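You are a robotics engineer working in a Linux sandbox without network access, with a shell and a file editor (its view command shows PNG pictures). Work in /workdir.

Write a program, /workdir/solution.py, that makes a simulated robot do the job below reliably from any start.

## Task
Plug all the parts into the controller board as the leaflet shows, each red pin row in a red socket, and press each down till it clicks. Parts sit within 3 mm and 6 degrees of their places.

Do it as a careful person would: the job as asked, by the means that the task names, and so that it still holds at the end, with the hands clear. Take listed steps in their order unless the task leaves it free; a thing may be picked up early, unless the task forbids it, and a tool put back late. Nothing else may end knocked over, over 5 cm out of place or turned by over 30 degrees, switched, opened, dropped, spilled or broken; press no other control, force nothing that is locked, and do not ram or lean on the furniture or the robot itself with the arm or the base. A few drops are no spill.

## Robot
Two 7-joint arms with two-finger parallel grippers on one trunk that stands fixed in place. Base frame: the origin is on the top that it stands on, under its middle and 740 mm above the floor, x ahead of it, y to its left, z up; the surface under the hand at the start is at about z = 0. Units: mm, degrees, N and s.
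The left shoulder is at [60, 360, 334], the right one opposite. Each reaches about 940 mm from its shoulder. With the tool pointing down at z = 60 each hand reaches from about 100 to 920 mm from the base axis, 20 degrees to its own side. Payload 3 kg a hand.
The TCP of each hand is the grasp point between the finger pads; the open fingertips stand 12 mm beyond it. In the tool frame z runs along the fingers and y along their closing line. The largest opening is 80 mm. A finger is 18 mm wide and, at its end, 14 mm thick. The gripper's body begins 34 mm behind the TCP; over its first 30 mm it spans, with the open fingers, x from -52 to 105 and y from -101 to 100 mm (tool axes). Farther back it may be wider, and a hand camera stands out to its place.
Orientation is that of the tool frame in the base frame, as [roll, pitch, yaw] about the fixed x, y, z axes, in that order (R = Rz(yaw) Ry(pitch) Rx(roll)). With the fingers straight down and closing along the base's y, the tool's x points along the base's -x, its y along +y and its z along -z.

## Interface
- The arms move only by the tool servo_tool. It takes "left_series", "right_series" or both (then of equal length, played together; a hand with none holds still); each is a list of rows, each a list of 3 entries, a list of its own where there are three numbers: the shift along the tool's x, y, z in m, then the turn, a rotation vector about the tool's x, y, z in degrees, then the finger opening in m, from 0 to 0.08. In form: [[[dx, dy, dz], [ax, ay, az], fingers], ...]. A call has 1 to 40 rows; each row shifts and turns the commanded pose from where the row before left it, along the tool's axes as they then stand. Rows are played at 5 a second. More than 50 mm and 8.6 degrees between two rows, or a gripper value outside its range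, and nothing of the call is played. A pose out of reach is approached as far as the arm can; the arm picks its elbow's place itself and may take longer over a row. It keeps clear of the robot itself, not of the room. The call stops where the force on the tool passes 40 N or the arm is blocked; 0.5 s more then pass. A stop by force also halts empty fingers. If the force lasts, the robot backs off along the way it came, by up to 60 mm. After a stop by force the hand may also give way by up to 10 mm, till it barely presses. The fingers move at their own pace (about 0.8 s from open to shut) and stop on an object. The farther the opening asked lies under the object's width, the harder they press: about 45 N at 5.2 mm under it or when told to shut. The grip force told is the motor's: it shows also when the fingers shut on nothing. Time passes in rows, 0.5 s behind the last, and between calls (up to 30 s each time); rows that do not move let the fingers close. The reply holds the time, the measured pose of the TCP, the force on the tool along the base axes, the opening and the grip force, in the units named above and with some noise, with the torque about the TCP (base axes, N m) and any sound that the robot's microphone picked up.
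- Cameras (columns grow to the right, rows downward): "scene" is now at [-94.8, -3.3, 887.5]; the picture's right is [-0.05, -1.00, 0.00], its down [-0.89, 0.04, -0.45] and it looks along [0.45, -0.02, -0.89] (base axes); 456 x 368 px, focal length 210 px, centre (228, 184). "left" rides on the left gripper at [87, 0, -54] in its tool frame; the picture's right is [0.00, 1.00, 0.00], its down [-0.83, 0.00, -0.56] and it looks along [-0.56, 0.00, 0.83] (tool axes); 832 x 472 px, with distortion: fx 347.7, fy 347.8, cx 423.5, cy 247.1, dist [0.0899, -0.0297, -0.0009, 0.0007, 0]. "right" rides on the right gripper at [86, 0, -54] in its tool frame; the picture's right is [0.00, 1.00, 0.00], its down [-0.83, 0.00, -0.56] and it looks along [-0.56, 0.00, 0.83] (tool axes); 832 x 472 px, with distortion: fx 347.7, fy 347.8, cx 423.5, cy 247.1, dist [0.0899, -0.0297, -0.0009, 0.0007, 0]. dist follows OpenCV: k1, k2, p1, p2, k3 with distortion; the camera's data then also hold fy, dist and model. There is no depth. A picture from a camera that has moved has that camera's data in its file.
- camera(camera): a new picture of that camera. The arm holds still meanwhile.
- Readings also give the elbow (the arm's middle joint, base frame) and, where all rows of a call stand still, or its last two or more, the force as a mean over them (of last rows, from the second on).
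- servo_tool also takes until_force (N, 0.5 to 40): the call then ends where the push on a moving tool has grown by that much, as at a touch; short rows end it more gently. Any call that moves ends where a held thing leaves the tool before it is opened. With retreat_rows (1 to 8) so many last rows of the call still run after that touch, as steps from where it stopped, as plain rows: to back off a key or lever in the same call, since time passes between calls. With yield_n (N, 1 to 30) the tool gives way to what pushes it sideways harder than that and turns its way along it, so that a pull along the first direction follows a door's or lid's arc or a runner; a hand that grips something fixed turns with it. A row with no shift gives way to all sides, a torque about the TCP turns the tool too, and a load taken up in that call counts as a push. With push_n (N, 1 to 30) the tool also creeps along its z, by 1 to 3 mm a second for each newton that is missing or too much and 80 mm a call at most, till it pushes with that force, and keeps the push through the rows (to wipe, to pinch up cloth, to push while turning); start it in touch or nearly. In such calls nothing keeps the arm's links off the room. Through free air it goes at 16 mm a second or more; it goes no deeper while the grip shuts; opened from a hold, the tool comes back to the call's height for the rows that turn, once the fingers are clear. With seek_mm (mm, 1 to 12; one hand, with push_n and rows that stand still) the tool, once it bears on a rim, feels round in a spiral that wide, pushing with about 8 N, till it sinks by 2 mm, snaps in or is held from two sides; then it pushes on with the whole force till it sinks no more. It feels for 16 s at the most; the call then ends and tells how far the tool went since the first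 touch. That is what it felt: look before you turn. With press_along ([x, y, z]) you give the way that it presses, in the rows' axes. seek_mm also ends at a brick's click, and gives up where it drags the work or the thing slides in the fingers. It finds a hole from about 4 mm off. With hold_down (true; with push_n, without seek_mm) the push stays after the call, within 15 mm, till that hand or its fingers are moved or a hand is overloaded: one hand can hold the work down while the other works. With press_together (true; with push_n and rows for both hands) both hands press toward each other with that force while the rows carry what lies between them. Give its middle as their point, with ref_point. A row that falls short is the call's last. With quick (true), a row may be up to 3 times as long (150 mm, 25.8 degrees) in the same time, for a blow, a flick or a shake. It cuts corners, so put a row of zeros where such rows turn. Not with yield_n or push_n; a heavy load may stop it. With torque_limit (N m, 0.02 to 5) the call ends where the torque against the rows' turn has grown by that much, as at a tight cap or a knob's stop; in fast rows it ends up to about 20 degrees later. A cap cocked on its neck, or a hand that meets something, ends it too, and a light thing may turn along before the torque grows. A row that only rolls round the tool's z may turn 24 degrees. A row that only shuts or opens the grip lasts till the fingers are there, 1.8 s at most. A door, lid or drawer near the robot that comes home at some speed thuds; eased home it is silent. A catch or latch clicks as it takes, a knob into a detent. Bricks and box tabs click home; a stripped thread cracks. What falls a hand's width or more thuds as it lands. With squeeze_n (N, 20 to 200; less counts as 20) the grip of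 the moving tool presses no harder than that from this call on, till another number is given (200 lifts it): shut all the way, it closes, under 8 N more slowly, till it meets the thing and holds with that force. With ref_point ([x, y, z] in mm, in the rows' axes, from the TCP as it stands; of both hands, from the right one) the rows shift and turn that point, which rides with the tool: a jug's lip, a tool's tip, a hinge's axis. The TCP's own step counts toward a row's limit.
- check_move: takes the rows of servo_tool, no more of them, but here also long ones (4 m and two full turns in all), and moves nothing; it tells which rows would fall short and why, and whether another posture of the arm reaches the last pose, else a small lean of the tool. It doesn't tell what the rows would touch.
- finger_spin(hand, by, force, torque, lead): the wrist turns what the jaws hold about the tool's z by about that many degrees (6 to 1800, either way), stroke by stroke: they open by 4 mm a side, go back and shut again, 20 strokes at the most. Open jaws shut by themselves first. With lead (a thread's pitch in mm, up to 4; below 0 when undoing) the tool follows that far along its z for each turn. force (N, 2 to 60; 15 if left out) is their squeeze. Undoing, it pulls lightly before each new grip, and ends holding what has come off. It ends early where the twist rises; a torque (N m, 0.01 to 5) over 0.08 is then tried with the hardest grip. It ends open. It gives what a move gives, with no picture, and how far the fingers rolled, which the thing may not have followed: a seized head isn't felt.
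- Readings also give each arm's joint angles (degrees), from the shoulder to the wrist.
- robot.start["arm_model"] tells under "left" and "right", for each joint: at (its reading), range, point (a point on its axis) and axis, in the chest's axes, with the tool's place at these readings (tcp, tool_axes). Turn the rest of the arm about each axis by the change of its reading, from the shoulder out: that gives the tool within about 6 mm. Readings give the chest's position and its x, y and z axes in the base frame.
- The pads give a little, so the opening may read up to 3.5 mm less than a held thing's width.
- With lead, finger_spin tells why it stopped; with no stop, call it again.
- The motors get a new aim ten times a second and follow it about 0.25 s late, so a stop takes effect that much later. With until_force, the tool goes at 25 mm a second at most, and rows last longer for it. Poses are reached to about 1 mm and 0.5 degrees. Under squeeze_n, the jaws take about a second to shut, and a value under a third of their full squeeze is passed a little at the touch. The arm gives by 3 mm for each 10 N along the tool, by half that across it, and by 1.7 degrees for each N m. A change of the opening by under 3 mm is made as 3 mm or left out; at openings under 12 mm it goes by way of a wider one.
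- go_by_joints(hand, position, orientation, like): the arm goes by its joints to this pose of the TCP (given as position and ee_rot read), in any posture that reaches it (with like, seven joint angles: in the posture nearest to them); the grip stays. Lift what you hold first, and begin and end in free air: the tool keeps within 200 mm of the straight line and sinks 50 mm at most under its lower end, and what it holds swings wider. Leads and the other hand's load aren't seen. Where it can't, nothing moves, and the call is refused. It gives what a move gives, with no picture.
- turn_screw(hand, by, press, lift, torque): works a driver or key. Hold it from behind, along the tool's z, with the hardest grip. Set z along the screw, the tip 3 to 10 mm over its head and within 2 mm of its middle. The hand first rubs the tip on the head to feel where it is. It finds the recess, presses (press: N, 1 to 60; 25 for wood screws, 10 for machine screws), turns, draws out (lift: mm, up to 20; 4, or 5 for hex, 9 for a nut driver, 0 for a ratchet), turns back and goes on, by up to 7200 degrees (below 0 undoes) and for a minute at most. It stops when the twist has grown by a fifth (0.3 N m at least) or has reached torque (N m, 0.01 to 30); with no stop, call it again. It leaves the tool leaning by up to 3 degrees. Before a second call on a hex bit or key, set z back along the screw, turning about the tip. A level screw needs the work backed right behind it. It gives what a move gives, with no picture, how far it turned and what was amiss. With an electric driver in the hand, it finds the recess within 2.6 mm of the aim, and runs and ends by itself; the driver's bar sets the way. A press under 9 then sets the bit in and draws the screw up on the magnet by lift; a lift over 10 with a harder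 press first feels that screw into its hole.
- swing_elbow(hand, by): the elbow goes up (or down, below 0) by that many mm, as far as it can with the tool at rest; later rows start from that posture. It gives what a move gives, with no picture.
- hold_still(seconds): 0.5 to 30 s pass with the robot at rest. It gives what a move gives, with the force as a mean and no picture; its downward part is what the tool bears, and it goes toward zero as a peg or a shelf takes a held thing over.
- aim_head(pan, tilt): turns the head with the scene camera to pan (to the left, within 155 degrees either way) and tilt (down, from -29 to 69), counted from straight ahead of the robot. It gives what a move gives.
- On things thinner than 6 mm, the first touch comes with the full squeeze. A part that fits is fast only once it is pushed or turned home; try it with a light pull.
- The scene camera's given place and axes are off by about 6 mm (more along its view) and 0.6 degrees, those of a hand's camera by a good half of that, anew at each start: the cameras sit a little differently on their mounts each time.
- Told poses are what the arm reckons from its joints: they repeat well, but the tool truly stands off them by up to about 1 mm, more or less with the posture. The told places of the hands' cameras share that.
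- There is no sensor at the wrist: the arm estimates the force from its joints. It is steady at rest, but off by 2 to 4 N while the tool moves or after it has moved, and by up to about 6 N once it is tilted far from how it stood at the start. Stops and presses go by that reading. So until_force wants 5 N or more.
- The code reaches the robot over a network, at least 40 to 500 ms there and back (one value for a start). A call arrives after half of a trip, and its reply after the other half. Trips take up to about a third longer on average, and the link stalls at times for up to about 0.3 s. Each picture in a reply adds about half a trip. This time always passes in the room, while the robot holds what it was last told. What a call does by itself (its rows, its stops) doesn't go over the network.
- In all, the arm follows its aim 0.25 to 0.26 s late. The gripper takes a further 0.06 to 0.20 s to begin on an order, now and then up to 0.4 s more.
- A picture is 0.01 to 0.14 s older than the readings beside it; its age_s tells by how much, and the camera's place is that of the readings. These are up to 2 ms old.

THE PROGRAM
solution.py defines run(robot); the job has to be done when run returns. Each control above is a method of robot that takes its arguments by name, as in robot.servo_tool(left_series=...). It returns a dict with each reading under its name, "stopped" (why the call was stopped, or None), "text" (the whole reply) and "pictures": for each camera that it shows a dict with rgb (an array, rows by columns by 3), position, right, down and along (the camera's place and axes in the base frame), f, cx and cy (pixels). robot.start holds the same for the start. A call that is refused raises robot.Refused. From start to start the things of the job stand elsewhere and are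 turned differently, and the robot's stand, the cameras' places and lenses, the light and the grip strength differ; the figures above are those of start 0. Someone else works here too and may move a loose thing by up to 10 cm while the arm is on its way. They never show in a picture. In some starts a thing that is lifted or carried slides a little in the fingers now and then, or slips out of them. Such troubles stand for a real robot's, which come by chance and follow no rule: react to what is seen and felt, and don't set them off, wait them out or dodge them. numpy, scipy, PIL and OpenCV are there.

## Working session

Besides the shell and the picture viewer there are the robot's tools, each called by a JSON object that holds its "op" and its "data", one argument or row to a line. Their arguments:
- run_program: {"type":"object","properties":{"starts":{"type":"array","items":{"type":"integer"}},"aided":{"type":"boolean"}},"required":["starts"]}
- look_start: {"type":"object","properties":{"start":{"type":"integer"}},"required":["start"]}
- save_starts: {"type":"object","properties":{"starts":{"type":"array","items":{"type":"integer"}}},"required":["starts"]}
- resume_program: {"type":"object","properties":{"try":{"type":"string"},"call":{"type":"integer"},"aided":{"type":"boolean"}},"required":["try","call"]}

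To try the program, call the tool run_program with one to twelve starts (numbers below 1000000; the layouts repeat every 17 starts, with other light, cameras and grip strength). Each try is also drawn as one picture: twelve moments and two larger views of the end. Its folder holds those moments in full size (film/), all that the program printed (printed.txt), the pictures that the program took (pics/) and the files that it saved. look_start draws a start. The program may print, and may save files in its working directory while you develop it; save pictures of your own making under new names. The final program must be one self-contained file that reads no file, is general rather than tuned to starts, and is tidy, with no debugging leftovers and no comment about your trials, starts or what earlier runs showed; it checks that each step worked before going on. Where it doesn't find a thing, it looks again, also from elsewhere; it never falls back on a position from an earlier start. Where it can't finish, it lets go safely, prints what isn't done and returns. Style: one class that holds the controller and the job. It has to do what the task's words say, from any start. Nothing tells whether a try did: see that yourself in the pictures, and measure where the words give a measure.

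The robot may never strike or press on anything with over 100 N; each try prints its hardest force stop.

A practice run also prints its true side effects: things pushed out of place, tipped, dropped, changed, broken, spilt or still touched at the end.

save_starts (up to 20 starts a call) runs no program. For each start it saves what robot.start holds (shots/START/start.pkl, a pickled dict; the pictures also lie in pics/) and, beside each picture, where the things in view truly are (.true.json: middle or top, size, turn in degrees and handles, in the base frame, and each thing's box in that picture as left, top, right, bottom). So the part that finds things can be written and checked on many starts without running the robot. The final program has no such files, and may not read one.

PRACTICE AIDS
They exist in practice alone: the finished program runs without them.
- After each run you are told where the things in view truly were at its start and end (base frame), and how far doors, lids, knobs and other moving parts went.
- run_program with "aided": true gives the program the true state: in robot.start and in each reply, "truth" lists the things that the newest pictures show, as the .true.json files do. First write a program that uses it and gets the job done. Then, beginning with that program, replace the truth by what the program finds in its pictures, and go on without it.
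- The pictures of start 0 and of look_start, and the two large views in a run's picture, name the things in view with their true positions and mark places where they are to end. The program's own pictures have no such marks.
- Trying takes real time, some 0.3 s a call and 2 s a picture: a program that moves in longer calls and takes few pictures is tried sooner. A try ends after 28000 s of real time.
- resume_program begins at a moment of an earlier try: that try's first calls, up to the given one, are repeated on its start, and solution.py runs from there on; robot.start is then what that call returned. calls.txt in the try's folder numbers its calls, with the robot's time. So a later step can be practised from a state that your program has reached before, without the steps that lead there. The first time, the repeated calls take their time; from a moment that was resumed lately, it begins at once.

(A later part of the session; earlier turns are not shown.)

```bash
cd /workdir && cat src/a_head.py src/b_geom.py src/f_motion.py
```

```text
"""Plugs the parts of a controller kit into its board, in the order of the leaflet.

The hand cameras find the board and the parts by drawing box models of them into the pictures.
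Each part is picked up as it lies, passed to the other hand if it has to be turned, lined up with
its socket by sight and pressed down until it clicks. Lengths are in mm and angles in degrees.
"""
from functools import cache
from types import SimpleNamespace as Record

import cv2
import numpy as np
from scipy.ndimage import gaussian_filter
from scipy.optimize import least_squares
from scipy.sparse.csgraph import dijkstra
from scipy.spatial import ConvexHull
from scipy.spatial.transform import Rotation
# ---------------------------------------------------------------------------------------------
# Geometry. Poses are 4 x 4 matrices in mm. A box is a 5 x 3 array: its axes, middle, half sizes.
# ---------------------------------------------------------------------------------------------
UP = np.array([0, 0, 1.0])


def unit(v):
    return v / np.maximum(np.linalg.norm(v, axis=-1, keepdims=True), 1e-9)


def turn(axis, degrees):
    """Rotation matrices about 'x', 'y', 'z' or a vector, for any array of angles."""
    axis = np.eye(3)["xyz".index(axis)] if isinstance(axis, str) else unit(np.asarray(axis, float))
    a = np.radians(degrees)[..., None, None]
    k = np.cross(np.eye(3), axis)
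    return np.eye(3) + np.sin(a) * k + (1 - np.cos(a)) * (k @ k)


def pose(rot=np.eye(3), at=(0, 0, 0)):
    rot, at = np.asarray(rot, float), np.asarray(at, float)
    out = np.zeros(np.broadcast_shapes(rot.shape[:-2], at.shape[:-1]) + (4, 4))
    out[..., :3, :3], out[..., :3, 3], out[..., 3, 3] = rot, at, 1
    return out


def shift(x=0.0, y=0.0, z=0.0):
    return pose(at=np.stack(np.broadcast_arrays(x, y, z), -1))


def inverse(T):
    return np.linalg.inv(T)


def carry(T, points):
    return np.asarray(points, float) @ np.swapaxes(T[..., :3, :3], -1, -2) + (
        T[:3, 3] if T.ndim == 2 else T[..., None, :3, 3])


def twist(six):
    """The pose made of a shift and a rotation vector (radians)."""
    six = np.asarray(six, float)
    return pose(Rotation.from_rotvec(six[..., 3:]).as_matrix(), six[..., :3])


def untwist(T):
    return np.concatenate([T[..., :3, 3], Rotation.from_matrix(T[..., :3, :3]).as_rotvec()], -1)


def apart(A, B):
    """Distance (mm) and angle (degrees) between poses."""
    trace = (A[..., :3, :3] * B[..., :3, :3]).sum((-1, -2))
    return (np.linalg.norm(A[..., :3, 3] - B[..., :3, 3], axis=-1),
            np.degrees(np.arccos(np.clip((trace - 1) / 2, -1, 1))))


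def angle(a, b):
    return np.degrees(np.arccos(np.clip((unit(a) * unit(b)).sum(-1), -1, 1)))


def angle_about(axis, a, b):
    return np.degrees(np.arctan2((np.cross(a, b) * axis).sum(-1), (a * b).sum(-1)))


def grid(*axes):
    return np.stack(np.meshgrid(*axes, indexing="ij"), -1).reshape(-1, len(axes)).astype(float)


def sphere_points(n):
    z = 1 - (2 * np.arange(n) + 1) / n
    a = np.arange(n) * np.pi * (3 - 5 ** 0.5)
    return np.stack([np.sqrt(1 - z * z) * np.cos(a), np.sqrt(1 - z * z) * np.sin(a), z], -1)


def facing(directions):
    """Rotations whose z axes are the given directions."""
    z = unit(directions)
    x = unit(np.cross(np.where(np.abs(z[..., 1:2]) < 0.9, [0, 1.0, 0], [1.0, 0, 0]), z))
    return np.stack([x, np.cross(z, x), z], -1)


def box(middle, size, rot=np.eye(3)):
    return np.vstack([rot.T, middle, np.divide(size, 2)])


def placed(T, boxes):
    """Boxes (n, 5, 3) carried by poses (..., 4, 4)."""
    out = boxes[..., :4, :] @ np.swapaxes(T[..., None, :3, :3], -1, -2)
    out[..., 3, :] += T[..., None, :3, 3]
    return np.concatenate([out, np.broadcast_to(boxes[..., 4:, :], out.shape[:-2] + (1, 3))], -2)


def corners(boxes):
    signs = grid((-1, 1), (-1, 1), (-1, 1))
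    return boxes[..., 3:4, :] + (signs * boxes[..., 4:, :]) @ boxes[..., :3, :]


def point_gaps(points, boxes):
    """Signed distance from points (..., p, 3) to boxes (..., n, 5, 3): (..., p, n)."""
    offset = points[..., None, :, :] - boxes[..., 3:4, :]
    d = np.abs(offset @ np.swapaxes(boxes[..., :3, :], -1, -2)) - boxes[..., 4:, :]
    return np.swapaxes(np.linalg.norm(np.maximum(d, 0), axis=-1) + np.minimum(d.max(-1), 0), -1, -2)


def box_gaps(A, B, far=30.0):
    """For each box of A (..., m, 5, 3) its gap to the nearest of B (..., n, 5, 3), up to `far`."""
    near = point_gaps(A[..., 3, :], B) - np.linalg.norm(A[..., 4, :], axis=-1)[..., None] < far
    out = np.full(near.shape, far)
    a = np.broadcast_to(A[..., :, None, :, :], near.shape + (5, 3))[near]
    b = np.broadcast_to(B[..., None, :, :, :], near.shape + (5, 3))[near]
    R = a[:, :3] @ np.swapaxes(b[:, :3], 1, 2)
    t, ha, hb, S = np.einsum("nij,nj->ni", a[:, :3], b[:, 3] - a[:, 3]), a[:, 4], b[:, 4], np.abs(R)
    gap = np.maximum((np.abs(t) - ha - np.einsum("nij,nj->ni", S, hb)).max(1),
                     (np.abs(np.einsum("nij,ni->nj", R, t)) - hb - np.einsum("nij,ni->nj", S, ha)).max(1))
    close = gap < far
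    R, t, ha, hb, S = R[close], t[close, :, None], ha[close, :, None], hb[close, None], S[close]
    i, j = [1, 2, 0], [2, 0, 1]
    edge = (np.abs(t[:, j] * R[:, i] - t[:, i] * R[:, j]) - ha[:, i] * S[:, j] - ha[:, j] * S[:, i]
            - hb[:, :, i] * S[:, :, j] - hb[:, :, j] * S[:, :, i])
    edge = np.where(S < 0.999, edge / np.sqrt(np.maximum(1 - R * R, 1e-6)), -np.inf)
    gap[close] = np.maximum(gap[close], edge.max((1, 2), initial=-np.inf))
    out[near] = np.minimum(gap, far)
    return out.min(-1, initial=far)


def first_hit(origins, rays, boxes):
    """How far along each ray (..., 3) the first box lies, in lengths of the ray, and which it is."""
    o = np.einsum("nij,...nj->...ni", boxes[:, :3], origins[..., None, :] - boxes[:, 3])
    d = np.einsum("nij,...j->...ni", boxes[:, :3], rays) + 1e-9
    t1, t2 = (-boxes[:, 4] - o) / d, (boxes[:, 4] - o) / d
    enter, leave = np.minimum(t1, t2).max(-1), np.maximum(t1, t2).min(-1)
    t = np.where((enter < leave) & (leave > 0), enter, np.inf)
    return t.min(-1), t.argmin(-1)


# ---------------------------------------------------------------------------------------------
# The arms and hands
# ---------------------------------------------------------------------------------------------
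DOWN = np.diag([-1.0, 1.0, -1.0])
TIP = 12.0
PALM = np.array([box((0, 0, -52), (42, 208, 36)), box((0, 0, -90), (52, 208, 42)),
                 box((-40, 0, -60), (24, 32, 36)), box((90, 0, -63), (28, 26, 26), turn("y", -34)),
                 box((52, 0, -81), (62, 10, 12), turn("y", -22)), box((0, 55, -133), (50, 76, 40))])
FINGER = np.array([box((0, 7, 3.3), (18, 14, 17.4)), box((0, 16, -13), (20, 8, 22), turn("x", 28)),
                   box((0, 19, -28), (22, 15, 13))])


def hand_boxes(opening):
    """The two pads, the four finger shanks and the hand's body, in the tool frame."""
    side = shift(y=np.asarray(opening, float) / 2)
    one, other = placed(side, FINGER), placed(pose(turn("z", 180)) @ side, FINGER)
    palm = np.broadcast_to(PALM, one.shape[:-3] + PALM.shape)
    return np.concatenate([one[..., :1, :, :], other[..., :1, :, :], one[..., 1:, :, :],
                           other[..., 1:, :, :], palm], -3)


def read_arm(start, hand):
    """Link lengths and joint senses of an arm whose joints turn about z, y, z, y, z, y, z."""
    model = start["arm_model"][hand]
    p, axis, tool_z = np.array(model["point"]), np.array(model["axis"]), np.array(model["tool_axes"][2])
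    along = np.array([axis[0, 2], 1, axis[2] @ (p[2] - p[1]), 1, axis[4] @ (p[4] - p[3]), 1, axis[6] @ tool_z])
    reach = np.array(model["tcp"]) - p[4]
    return Record(shoulder=p[0] + start["chest position"], sense=np.sign(along), range=np.array(model["range"]),
                  upper=np.linalg.norm(p[2] - p[1]), offset=np.linalg.norm(p[3] - p[2]),
                  fore=abs(axis[4] @ (p[4] - p[3])), wrist=np.linalg.norm(np.cross(reach, tool_z)),
                  tool=reach @ tool_z)


def arm_shape(arm, q):
    """For joint angles (n, 7): the tool's poses and the middles of the balls of ARM_RADII."""
    R, frames = np.eye(3), []
    for axis, a in zip("zyzyzyz", (q * arm.sense).T):
        R = R @ turn(axis, a)
        frames.append(R)
    elbow = arm.shoulder + frames[2] @ [arm.offset, 0, arm.upper]
    wrist = elbow + frames[3] @ [-arm.offset, 0, arm.fore]
    neck = wrist + frames[5] @ [-arm.wrist, 0, 0]
    balls = ([arm.shoulder + frames[0] @ [0, y, 0] for y in (-65, 65)]
             + [arm.shoulder + frames[2] @ [0, 0, z] for z in (130, 220)]
             + [elbow + frames[3] @ [0, y, 0] for y in (-50, 50)]
             + [wrist + frames[4] @ p for p in ([0, 0, -270], [0, 0, -190], [0, 55, -100], [0, -55, -100],
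                                                [0, 75, 0], [0, -75, 0], [0, 0, 0])]
             + [neck + R @ [0, 0, z] for z in (-20, 30, 70)])
    return pose(R, neck + R[..., 2] * arm.tool), np.stack(balls, -2)


ARM_RADII = np.array([65, 65, 65, 65, 62, 62, 62, 60, 45, 45, 55, 55, 60, 52, 50, 50.0])


def solve_arm(arm, tools, steps=72):
    """All postures that reach the tool poses (n, 4, 4): joint angles and the index of the pose."""
    swing = np.arange(steps)[:, None] * 2 * np.pi / steps
    x, y, z7, at = (np.repeat(tools[:, None, :3, k], steps, 1) for k in range(4))
    out = np.cos(swing) * x + np.sin(swing) * y
    reach = at - arm.tool * z7 - arm.wrist * out - arm.shoulder
    bend = np.radians(np.arange(arm.range[3, 1], 30, -1.0))
    ahead = arm.fore + arm.upper * np.cos(bend) + arm.offset * np.sin(bend)
    aside = arm.offset * (np.cos(bend) - 1) - arm.upper * np.sin(bend)
    spans, span = np.hypot(ahead, aside), np.linalg.norm(reach, axis=-1)
    bend, ahead, aside = (np.interp(span, spans, v)[..., None] for v in (bend, ahead, aside))
    m, n = (reach * out).sum(-1, keepdims=True), (reach * z7).sum(-1, keepdims=True)
    ok = (ahead < np.hypot(m, n))[..., 0] & (span > spans[0]) & (span < spans[-1])
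    index = np.nonzero(ok)[0]
    y, z7, out, reach, bend, ahead, aside, m, n = (v[ok] for v in (y, z7, out, reach, bend, ahead, aside, m, n))
    left, found = np.array([0, 1.0, 0]), []
    for side in (1, -1):
        lean = np.arctan2(n, m) + side * np.arccos(ahead / np.hypot(m, n))
        z5 = np.cos(lean) * out + np.sin(lean) * z7
        x5 = (reach - ahead * z5) / aside
        z3 = np.cos(bend) * z5 - np.sin(bend) * x5
        for flip in (1, -1):
            axes = [left, UP, flip * unit(np.cross(UP, z3)), z3, np.cross(z5, x5), z5, np.cross(out, z7), z7, y]
            found.append(np.stack([angle_about(axes[k + 1], axes[k], axes[k + 2]) for k in range(7)], -1))
    middle = arm.range.mean(1)
    q = (np.vstack(found) * arm.sense - middle + 180) % 360 - 180 + middle
    ok = ((q > arm.range[:, 0] + 3) & (q < arm.range[:, 1] - 3)).all(1)
    return q[ok], np.tile(index, 4)[ok]


def follow(arm, q, tool):
    """The posture in which the arm ends when its tool is led in a straight line to a pose."""
    start = arm_shape(arm, q[None])[0][0]
    way = untwist(inverse(start) @ tool)
    steps = int(max(np.linalg.norm(way[:3]) / 15, np.linalg.norm(way[3:]) / 0.08)) + 1
    scale, path = np.array([1, 1, 1, 300, 300, 300]), []
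    for share in np.minimum(np.arange(1, steps + 3) / steps, 1):
        T = arm_shape(arm, q + np.vstack([np.zeros(7), 0.1 * np.eye(7)]))[0]
        errors = untwist(inverse(T[0]) @ np.concatenate([T[1:], (start @ twist(way * share))[None]])) * scale
        J = errors[:7].T / 0.1
        q = q + J.T @ np.linalg.solve(J @ J.T + 0.01 * np.eye(6), errors[7])
        q = np.clip(q, arm.range[:, 0] + 1, arm.range[:, 1] - 1)
        path.append(q)
    miss = apart(arm_shape(arm, q[None])[0][0], tool)
    return np.array(path) if miss[0] < 1 and miss[1] < 0.5 else None


def awkwardness(arm, q):
    """What a posture costs, in seconds of travel that are worth spending to avoid it."""
    room = np.minimum(q - arm.range[:, 0], arm.range[:, 1] - q)
    margin = np.array([25, 25, 25, 14, 25, 22, 20])
    return (6 * (np.maximum(0, 1 - room / margin) ** 2).sum(-1) + (q[..., 2] / 55) ** 2
            + (q[..., 0] / 85) ** 4 + (q[..., 4] / 130) ** 2 + (np.maximum(0, 55 - q[..., 3]) / 15) ** 2)


HANDS = ("left", "right")
OTHER = {"left": "right", "right": "left"}
SIDE = {"left": 1, "right": -1}


class Assembler:
    """Drives the two arms and plugs the kit's parts into the controller board."""

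    def __init__(self, robot):
        self.robot = robot
        self.reading = robot.start
        self.arms = {hand: read_arm(robot.start, hand) for hand in HANDS}
        self.aim = {hand: self.tool(hand) for hand in HANDS}
        self.asked = {hand: robot.start[hand + "_width"] for hand in HANDS}
        self.held = dict.fromkeys(HANDS)
        self.mount = {}
        self.mount_error = {hand: np.eye(4) for hand in HANDS}
        for hand in HANDS:
            self.mount[hand] = inverse(self.tool(hand)) @ told_pose(robot.start["pictures"][hand])
        self.board = self.mat = self.leaflet = None
        self.clutter = np.zeros((0, 5, 3))
        self.parts = []
        self.random = np.random.default_rng(0)

    # ----- readings and plain moves -----

    def tool(self, hand):
        rot = Rotation.from_euler("xyz", self.reading[hand + "_ee_rot"], degrees=True).as_matrix()
        return pose(rot, self.reading[hand + "_position"])

    def joints(self, hand):
        return np.array(self.reading[hand + "_joint angles"], float)

    def width(self, hand):
        return self.reading[hand + "_width"]

    def glide(self, hand, *stations, pace=25.0, rest=0, **options):
        """Lead the tool in straight lines through the poses; tells whether it got there unstopped."""
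        rows, here, fingers = [], self.aim[hand], float(np.clip(self.asked[hand], 0, 80)) / 1000
        for there in stations:
            way, spin = there[:3, 3] - here[:3, 3], untwist(inverse(here) @ there)[3:]
            count = int(max(np.linalg.norm(way) / pace, np.degrees(np.linalg.norm(spin)) / 7)) + 1
            for _ in range(count):
                step = here[:3, :3].T @ way / count
                rows.append([(step / 1000).tolist(), np.degrees(spin / count).tolist(), fingers])
                here = here @ twist(np.r_[step, spin / count])
        rows += [[[0, 0, 0], [0, 0, 0], fingers]] * rest
        for first in range(0, len(rows), 40):
            self.reading = self.robot.servo_tool(**{hand + "_series": rows[first:first + 40]}, **options)
            if self.reading["stopped"]:
                self.aim[hand] = self.tool(hand)
                return False
        arrived = apart(self.tool(hand), here)[0] < 5 and "push_n" not in options
        self.aim[hand] = here if arrived else self.tool(hand)
        return arrived

    def settle(self, hand, goal, within=0.25):
        """Small moves until the reading, not just the command, stands at the goal."""
        for _ in range(3):
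            off, turned = apart(self.tool(hand), goal)
            if off < within and turned < 2 * within:
                return
            self.glide(hand, self.aim[hand] @ inverse(self.tool(hand)) @ goal, pace=10, rest=1)

    def fingers(self, hand, opening, **options):
        self.asked[hand] = opening
        self.glide(hand, rest=1, **options)

    def swing(self, hand, q):
        """One move by the joints to a posture."""
        goal = arm_shape(self.arms[hand], q[None])[0][0]
        try:
            self.reading = self.robot.go_by_joints(
                hand=hand, position=goal[:3, 3].tolist(), like=q.tolist(),
                orientation=Rotation.from_matrix(goal[:3, :3]).as_euler("xyz", degrees=True).tolist())
        except self.robot.Refused:
            return False
        arrived = not self.reading["stopped"] and apart(self.tool(hand), goal)[0] < 5
        self.aim[hand] = goal if arrived else self.tool(hand)
        return arrived

    # ----- room to move -----

    def load(self, hand, opening=None):
        """The boxes that ride with a tool, in its frame."""
        boxes = hand_boxes(self.width(hand) if opening is None else opening)
        part = self.held[hand]
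        return boxes if part is None else np.vstack([boxes, placed(part.grip, part.kind.hull)])

    def room(self, hand, q, load, scenery, other=None):
        """The least gap (mm) that each of the postures q (n, 7) leaves; other: that arm's posture."""
        tools, balls = arm_shape(self.arms[hand], q)
        boxes = placed(tools, load)
        own = [0, 1, 2, 3, 6, 7]
        gaps = [box_gaps(boxes, np.vstack([scenery, self.stand()])),
                (point_gaps(balls[:, 2:], scenery).min(-1) - ARM_RADII[2:]) / 2,
                point_gaps(balls[:, 8:], self.stand()).min(-1) - ARM_RADII[8:],
                point_gaps(balls[:, own], boxes).min(-1) - ARM_RADII[own]]
        if other is not None:
            other_tool, other_balls = arm_shape(self.arms[OTHER[hand]], np.atleast_2d(other))
            other_boxes = placed(other_tool, self.load(OTHER[hand]))
            spans = np.linalg.norm(balls[:, :, None] - other_balls[:, None], axis=-1)
            gaps += [box_gaps(boxes, other_boxes), (spans - ARM_RADII).min(-1) - ARM_RADII,
                     point_gaps(balls, other_boxes).min(-1) - ARM_RADII,
                     point_gaps(other_balls, boxes).min(-1) - ARM_RADII]
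        return np.min([g.min(-1) for g in gaps], 0)

    def stand(self):
        """The arms' feet and the head's mast."""
        boxes = [box((25, 0, 60), (90, 90, 120)), box((-10, 0, 450), (60, 60, 900), turn("y", -6))]
        for arm in self.arms.values():
            x, y, z = arm.shoulder
            boxes += [box((x - 42, y, 25), (230, 190, 50)), box((x, y, z / 2), (130, 130, z)),
                      box((x, y, z - 60), (125, 125, 120), turn("z", 45))]
        return np.array(boxes)

    def postures(self, hand, tools, load, scenery, gap=8.0, other=None, near=None):
        """The best posture for each tool pose, and its cost (infinite where there is none)."""
        arm = self.arms[hand]
        q, index = solve_arm(arm, tools)
        near = self.joints(hand) if near is None else near
        cost = awkwardness(arm, q) + np.abs(q - near).max(-1) / 45
        best, least = np.zeros((len(tools), 7)), np.full(len(tools), np.inf)
        for _ in range(4):
            order = np.lexsort((cost, index))
            tried = order[np.unique(index[order], return_index=True)[1]]
            tried = tried[np.isfinite(cost[tried])]
            if not len(tried):
                break
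            free = self.room(hand, q[tried], load, scenery, other) >= gap
            best[index[tried[free]]], least[index[tried[free]]] = q[tried[free]], cost[tried[free]]
            last = np.zeros((len(tools), 7))
            last[index[tried]] = q[tried]
            cost[np.isfinite(least[index]) | (np.abs(q - last[index]).max(-1) < 15)] = np.inf
        return best, least

    def route(self, hand, goal, other, start=None):
        """Postures to pass on the way to the goal, so that each swing between them is clear."""
        arm, load, scenery = self.arms[hand], self.load(hand), self.scenery()
        start = self.joints(hand) if start is None else start

        def clear(a, b):
            share = np.linspace(0, 1, int(np.abs(b - a).max() / 2) + 4)[:, None]
            q = a + share * (b - a)
            at = arm_shape(arm, q)[0][:, :3, 3]
            if (np.linalg.norm(at - at[0] - share * (at[-1] - at[0]), axis=1).max() > 170
                    or at[:, 2].min() < min(at[0, 2], at[-1, 2]) - 40):
                return False
            gaps = self.room(hand, q, load, scenery, other)
            ends = np.linalg.norm(at - at[[0, -1], None], axis=-1) * 0.15 + gaps[[0, -1], None] - 2
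            return (gaps >= np.minimum(ends.min(0), 14)).all()

        if clear(start, goal):
            return [goal]
        nodes = [start, goal]
        for end in (start, goal):
            T = arm_shape(arm, end[None])[0][0]
            for away in (shift(z=60) @ T, shift(z=150) @ T, shift(-40, 0, 260) @ T, T @ shift(z=-70),
                         shift(0, 120 * SIDE[hand], 80) @ T):
                path = follow(arm, end, away)
                nodes += [] if path is None else [path[-1]]
            nodes.append(np.r_[self.rest_posture(hand)[:6], end[6]])
        nodes.append((start + goal) / 2)
        blocked, passed = set(), set()
        for attempt in range(3):
            q = np.array(nodes)
            free = self.room(hand, q, load, scenery, other) > 5
            free[:2] = True
            times = np.abs(q[:, None] - q).max(-1) / 45 + 1.2
            while True:
                graph = times * (free[:, None] & free)
                for a, b in blocked:
                    graph[a, b] = graph[b, a] = 0
                before = dijkstra(graph, indices=0, return_predecessors=True)[1]
                if before[1] < 0 or len(blocked) > 120 * (attempt + 1):
                    break
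                chain = [1]
                while chain[0]:
                    chain.insert(0, before[chain[0]])
                for leg in zip(chain, chain[1:]):
                    if leg not in passed:
                        (passed if clear(*q[list(leg)]) else blocked).add(leg)
                        if leg in blocked:
                            break
                else:
                    return list(q[chain[1:]])
            share = self.random.random((25, 1))
            extra = start + share * (goal - start) + self.random.normal(0, 25, (25, 7)) - [0, 20, 0, 0, 0, 0, 0]
            nodes += list(np.clip(extra, arm.range[:, 0] + 12, arm.range[:, 1] - 12))
        return None

    def rest_posture(self, hand):
        """Drawn back over the arm's own side, with the wrist's roll left as it is."""
        return np.array([-12, -42, 0, 150, 0, 72, self.joints(hand)[6].clip(-170, 90)])

    def travel(self, hand, goal, other_stays=False):
        """Take the arm to a posture, after sending the other arm out of the way if need be."""
        other = OTHER[hand]
        if np.abs(goal - self.joints(hand)).max() < 0.3:
            return True
        for last_try in (False, True):
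            fits = self.room(hand, goal[None], self.load(hand), self.scenery(), self.joints(other))[0] > 5
            way = self.route(hand, goal, self.joints(other)) if fits or last_try or other_stays else None
            if way is not None and all(self.swing(hand, q) for q in way):
                return True
            if last_try or other_stays:
                return False
            self.travel(other, self.rest_posture(other), other_stays=True)
```

```bash
cd /workdir && cat src/c_colours.py
```

```text
# ---------------------------------------------------------------------------------------------
# Colours, and the things of the job as sets of coloured boxes
# ---------------------------------------------------------------------------------------------
# Red, green and blue in even light; gloss; spread of the shading and of the tint; share of side faces
COLOURS = dict(
    table=(200, 171, 123, 0.04, 0.08, 0.008, 0.05), mat=(92, 130, 169, 0.06, 0.08, 0.008, 0.07),
    foam=(226, 163, 169, 0.04, 0.08, 0.008, 0.07), pcb=(32, 110, 60, 0.3, 0.12, 0.025, 0.15),
    ply=(192, 168, 121, 0.15, 0.12, 0.012, 0.15), green=(78, 168, 91, 0.28, 0.15, 0.028, 0.3),
    red=(194, 49, 35, 0.28, 0.15, 0.06, 0.45), blue=(55, 120, 216, 0.29, 0.14, 0.025, 0.3),
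    navy=(62, 90, 160, 0.33, 0.15, 0.022, 0.4), purple=(122, 81, 151, 0.27, 0.14, 0.03, 0.4),
    yellow=(245, 196, 54, 0.3, 0.15, 0.02, 0.2), gold=(173, 123, 67, 0.35, 0.2, 0.07, 0.4),
    black=(55, 54, 52, 0.19, 0.22, 0.04, 0.25), slate=(122, 120, 120, 0.22, 0.14, 0.018, 0.4),
    metal=(178, 177, 176, 0.39, 0.23, 0.022, 0.3), white=(240, 232, 226, 0.29, 0.16, 0.012, 0.45))
COLOUR = {name: k for k, name in enumerate([*COLOURS, "any"])}
ANY = COLOUR["any"]
PAINTS = np.array(list(COLOURS.values()), np.float32)[:, :3] / 255
TONE_BINS = (90, 72, 28)
TONE_STEP = np.array([0.03, 0.03, 0.15], np.float32)


def tone_bins(rgb):
    """Each pixel's cell in a table over two measures of tint and one of brightness."""
    grey = np.maximum(rgb.mean(-1, keepdims=True), 0)
    tint = rgb @ np.array([[0.7071, 0.4082], [-0.7071, 0.4082], [0, -0.8165]], np.float32) / (grey + 0.04)
    cells = (np.concatenate([tint + 1.2, np.log(grey + 0.02) + 3.6], -1) / TONE_STEP).astype(int)
    return np.ravel_multi_index(np.moveaxis(cells, -1, 0), TONE_BINS, mode="clip")


@cache
def likeness_table():
    """How likely each colour is to show each tone: with glare, in shade, or tinted by the ground."""
    random, count, rows = np.random.default_rng(0), 200000, []
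    for paint, (*_, gloss, shading, stray, sides) in zip(PAINTS, COLOURS.values()):
        side, ground = random.random((count, 1)) < sides, PAINTS[random.integers(0, 4, count)]
        tint = (ground / ground.mean(1, keepdims=True)) ** (side * random.random((count, 1)))
        light = np.exp(shading * random.laplace(size=(count, 1)) - side * random.random((count, 1))
                       + stray * random.laplace(size=(count, 3)))
        rgb = (paint ** 2.2 + gloss ** 2.2 * random.exponential(size=(count, 1)) ** 1.5) ** (1 / 2.2) * light * tint
        counts = np.bincount(tone_bins(rgb), minlength=np.prod(TONE_BINS)).reshape(TONE_BINS)
        rows.append(gaussian_filter(counts / (count * TONE_STEP.prod()), 0.5 + 8 * stray).ravel())
    return np.log(np.array(rows + [np.max(rows, 0) / 2]) + 0.005).astype(np.float32)


def row(count, pitch=2.54):
    return (np.arange(count) - (count - 1) / 2) * pitch


def shaped(boxes, colour=ANY, group=None):
    points = corners(boxes).reshape(-1, 3)
    palette, tint = np.unique(np.broadcast_to(colour, len(boxes)), return_inverse=True)
    return Record(boxes=boxes, colour=palette[tint], palette=palette, tint=tint, glimpses={},
                  group=np.arange(len(boxes)) if group is None else group,
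                  middle=(points.min(0) + points.max(0)) / 2, size=np.ptp(points, axis=0))


def shape_of(*pieces):
    """Each piece: colour, (length, width) or a diameter, the x's and y's of its copies, bottom, top."""
    boxes, colour, group = [], [], []
    for k, (name, size, xs, ys, bottom, top) in enumerate(pieces):
        turns = np.arange(0, 180, 22.5 if size > 10 else 45) if np.isscalar(size) else [0]
        if np.isscalar(size):
            size = size * np.array([np.cos(np.pi / 2 / len(turns)), np.sin(np.pi / 2 / len(turns))])
        for x, y, a in grid(np.atleast_1d(xs), np.atleast_1d(ys), turns):
            boxes.append(box((x, y, (bottom + top) / 2), (*size, top - bottom), turn("z", a)))
            colour.append(COLOUR[name])
            group.append(k)
    return shaped(np.array(boxes), np.array(colour), np.array(group))


def blocks(*pieces):
    return shape_of(*[("any", *piece) for piece in pieces]).boxes


def joined(*shapes):
    """One shape made of (pose, shape) pairs."""
    first = np.cumsum([0] + [shape.group.max() + 1 for _, shape in shapes])
    return shaped(np.vstack([placed(T, shape.boxes) for T, shape in shapes]),
                  np.concatenate([shape.colour for _, shape in shapes]),
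                  np.concatenate([shape.group + k for (_, shape), k in zip(shapes, first)]))


def swollen(boxes, mm):
    return boxes + np.array([0, 0, 0, 0, mm])[:, None]


def pin_rows(count, red, black, pieces):
    """The pieces of a red and a black row with their middles at the given places, as pieces(...) makes them."""
    out = []
    for colour, (x, y) in (("red", red), ("black", black)):
        if red[1] == black[1]:
            out += pieces(colour, lambda across, more: (across, count * 2.54 + more), x, y, x, y + row(count))
        else:
            out += pieces(colour, lambda across, more: (count * 2.54 + more, across), x, y, x + row(count), y)
    return out


def header(colour, size, x, y, xs, ys):
    stripe = [("red", size(2.9, 0), x, y, 3.6, 4.35)] * (colour == "red")
    return [(colour, size(2.54, 0), x, y, 0, 2.6), ("gold", (0.8, 0.8), xs, ys, -5.8, 4.7), *stripe]


def socket_strip(colour, size, x, y, xs, ys):
    return [(colour, size(5.4, 2.8), x, y, PCB, SEAT), ("black", (2, 2), xs, ys, SEAT - 1, SEAT + 0.02)]


def socket_block(colour, inner, size, slot, xs, ys):
    return [(colour, size, xs, ys, PCB, SEAT - 0.1), (inner, slot, xs, ys, SEAT - 1, SEAT - 0.08)]


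def finger_pads(opening):
    return shape_of(*[piece for side in (-1, 1) for piece in (
        ("black", (18.2, 8.35), -0.2, side * (opening / 2 + 4.9), -5.45, 9.0),
        ("metal", (18.1, 5.1), -0.2, side * (opening / 2 + 11.65), -5.45, 9.3))])


def part_kind(name, symmetry, body, pins, *pieces):
    """A kind of part, about the middle of the face that comes to lie on its socket; pins point down."""
    return Record(name=name, shape=shape_of(*pieces), hull=blocks(*body, *pins), solid=len(blocks(*body)),
                  pins=-min([piece[3] for piece in pins], default=0.0), rests=None, grips=None,
                  twins=pose(turn("z", np.arange(0, 360, 360 / symmetry))))


def fuse_kind(colour):
    return part_kind(colour + " fuse", 2, [((4.4, 18.4), 0, 0, 0, 10.2), ((5.5, 19), 0, 0, 10.2, 12.4)],
                     [((0.8, 14.4), 0, 0, -6.5, 0)], (colour, (3.7, 18.2), 0, 0, 0, 10.2),
                     (colour, (5.1, 18.8), 0, 0, 10.2, 12.4), ("metal", (0.7, 5), 0, row(2, 9.2), -6.5, 0))


def plug_kind(name, poles):
    return part_kind(name, 2, [((5 * poles, 13), 0, 0, 0, 13.3)], [((5 * poles - 2, 5.8), 0, 0, -7, 0)],
                     ("green", (5 * poles - 0.1, 12.7), 0, 0, 0, 12.7), ("green", (5 * poles - 2, 5.6), 0, 0, -7, 0),
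                     ("black", (3, 12.8), row(poles, 5), 0, 2.8, 6.8), ("metal", 3.6, row(poles, 5), 0, 12, 13.5))


DRIVER = part_kind(
    "stepper driver", 1, [((15.3, 20.4), 0, 0, 0, 4.3), ((9.2, 12), 0, 0, 4.3, 16.2)],
    [((0.8, 18.6), row(2, 12.7), 0, -6, 0)],
    ("purple", (15.1, 20.4), 0, 0, 2.6, 4.2), *pin_rows(8, (-6.35, 0), (6.35, 0), header),
    ("metal", (9.4, 12), 0, 0, 4.7, 7.4), ("metal", (1.4, 12), row(4, 2.67), 0, 7.4, 16.2))
CARD = part_kind(
    "card reader", 1, [((26, 24), 0, 0, 2.5, 4.2), ((25.4, 20.4), 0, 0, 0, 2.5), ((16, 16), 0, 0, 4.2, 6.5)],
    [((0.8, 18.6), row(2, 22.86), 0, -6, 0)],
    ("yellow", (26, 23.9), 0, 0, 2.6, 4.2), *pin_rows(8, (-11.43, 0), (11.43, 0), header),
    ("metal", (15.9, 16), 0, 0, 4.2, 6.5), ("black", (11, 7), 0, -8, 4.5, 6.2))
PROCESSOR = part_kind(
    "processor", 1, [((44, 18), 0, 0, 2.5, 4.2), ((38.2, 17.8), 0, 0, 0, 2.5), ((41, 11), 1.4, 0, 4.2, 7.5)],
    [((36.4, 0.8), 0, row(2, 15.24), -6, 0)],
    ("navy", (44.1, 17.9), 0, 0, 2.6, 4.2), *pin_rows(15, (0, 7.62), (0, -7.62), header),
    ("metal", (18, 11), -10, 0, 4.2, 7.3), ("black", (6.4, 6.4), 4.9, 0, 4.2, 5.1),
    ("metal", (9, 7.8), 17.3, 0, 4.2, 7.5))
DISPLAY = part_kind(
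    "display", 1, [((80, 36), 0, 0, 2.5, 4.2), ((66.4, 26), 0, 0, 4.2, 11.6)],
    [((2.6, 20.4), row(2, 74), 0, 0, 2.5), ((0.8, 18.6), row(2, 74), 0, -6, 0)],
    ("pcb", (79.9, 36), 0, 0, 2.6, 4.2), *pin_rows(8, (-37, 0), (37, 0), header),
    ("black", (66.3, 25.8), 0, 0, 4.2, 11.55), ("blue", (58.8, 16.2), 0, 0, 10.6, 11.6))
RELAY = part_kind(
    "relay", 2, [((26, 26), 0, 0, 0, 25)], [((0.8, 17.2), row(2, 16), 0, -7, 0)],
    ("slate", (25.6, 25.6), 0, 0, 0, 25.1), ("metal", (0.8, 5.2), row(2, 16), row(2, 11.8), -7.2, 0),
    ("white", (17.2, 2.6), 0, 0, 24, 25.12))
RED_FUSE, BLUE_FUSE = fuse_kind("red"), fuse_kind("blue")
SHORT_PLUG, LONG_PLUG = plug_kind("short terminal plug", 3), plug_kind("long terminal plug", 6)
KNOB = part_kind("knob", 12, [((19.4, 19.4), 0, 0, 0, 16)], [],
                 ("white", 19.4, 0, 0, 0, 16.1), ("black", 6.5, 0, 0, -0.02, 1))
KINDS = (DISPLAY, RELAY, CARD, PROCESSOR, LONG_PLUG, SHORT_PLUG, DRIVER, KNOB, RED_FUSE, BLUE_FUSE)

# Heights over the table, and the places on the board in the order of the leaflet's steps
MAT, FOAM, PCB, SEAT, SHAFT = 10.0, 19.0, 23.6, 32.0, 43.4
STEPS = [*[(DRIVER, x, 44) for x in (-80, -45, -10, 25)], (CARD, -14, 5), (PROCESSOR, -68, 5), (DISPLAY, -50, -39),
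         (RELAY, 76, 44), (BLUE_FUSE, 50, 5), (RED_FUSE, 22, 5), (SHORT_PLUG, 84, 5), (SHORT_PLUG, 84, -42),
         (LONG_PLUG, 48, -42), (KNOB, 10, -42)]
BOARD = shape_of(
    ("ply", (220, 148), 0, 0, MAT, 16.2), ("pcb", (204, 132), 0, 0, PCB - 1.6, PCB),
    *[piece for x, y, half in [*[(x, y, 6.35) for _, x, y in STEPS[:4]], (-14, 5, 11.43), (-50, -39, 37)]
      for piece in pin_rows(8, (x - half, y), (x + half, y), socket_strip)],
    *pin_rows(15, (-68, 12.62), (-68, -2.62), socket_strip),
    *socket_block("black", "black", (6.9, 22.8), (3.5, 19.8), 76 + row(2, 16), 44),
    *socket_block("red", "black", (7.5, 20.8), (2.8, 16.5), 22, 5),
    *socket_block("blue", "black", (7.5, 20.8), (2.8, 16.5), 50, 5),
    *socket_block("green", "pcb", (19.4, 12.2), (14.8, 7.6), 84, (5, -42)),
    *socket_block("green", "pcb", (34.6, 12.2), (30, 7.6), 48, -42),
    ("metal", (11.7, 11.7), 10, -42, PCB, 31.6), ("metal", 5.9, 10, -42, 31.6, SHAFT))
BOARD_HULL = np.vstack([blocks(((204, 132), 0, 0, MAT, PCB)), BOARD.boxes[BOARD.boxes[:, 4, 2] > 3]])
TRAY = shape_of(("mat", (610, 250), 0, 0, 0, MAT), ("foam", (137, 220), row(2, 445), 0, MAT, FOAM),
                ("metal", (132, 5), 0, row(2, 157), MAT, 16), ("metal", (5, 90), row(2, 229), 0, MAT, 16))
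TABLE = shape_of(("table", (4000, 4000), 0, 0, -400, 0))
LEAFLET = joined((pose(turn("x", -27)), shape_of(("white", (420, 4), 0, 2, 0, 297))))
```

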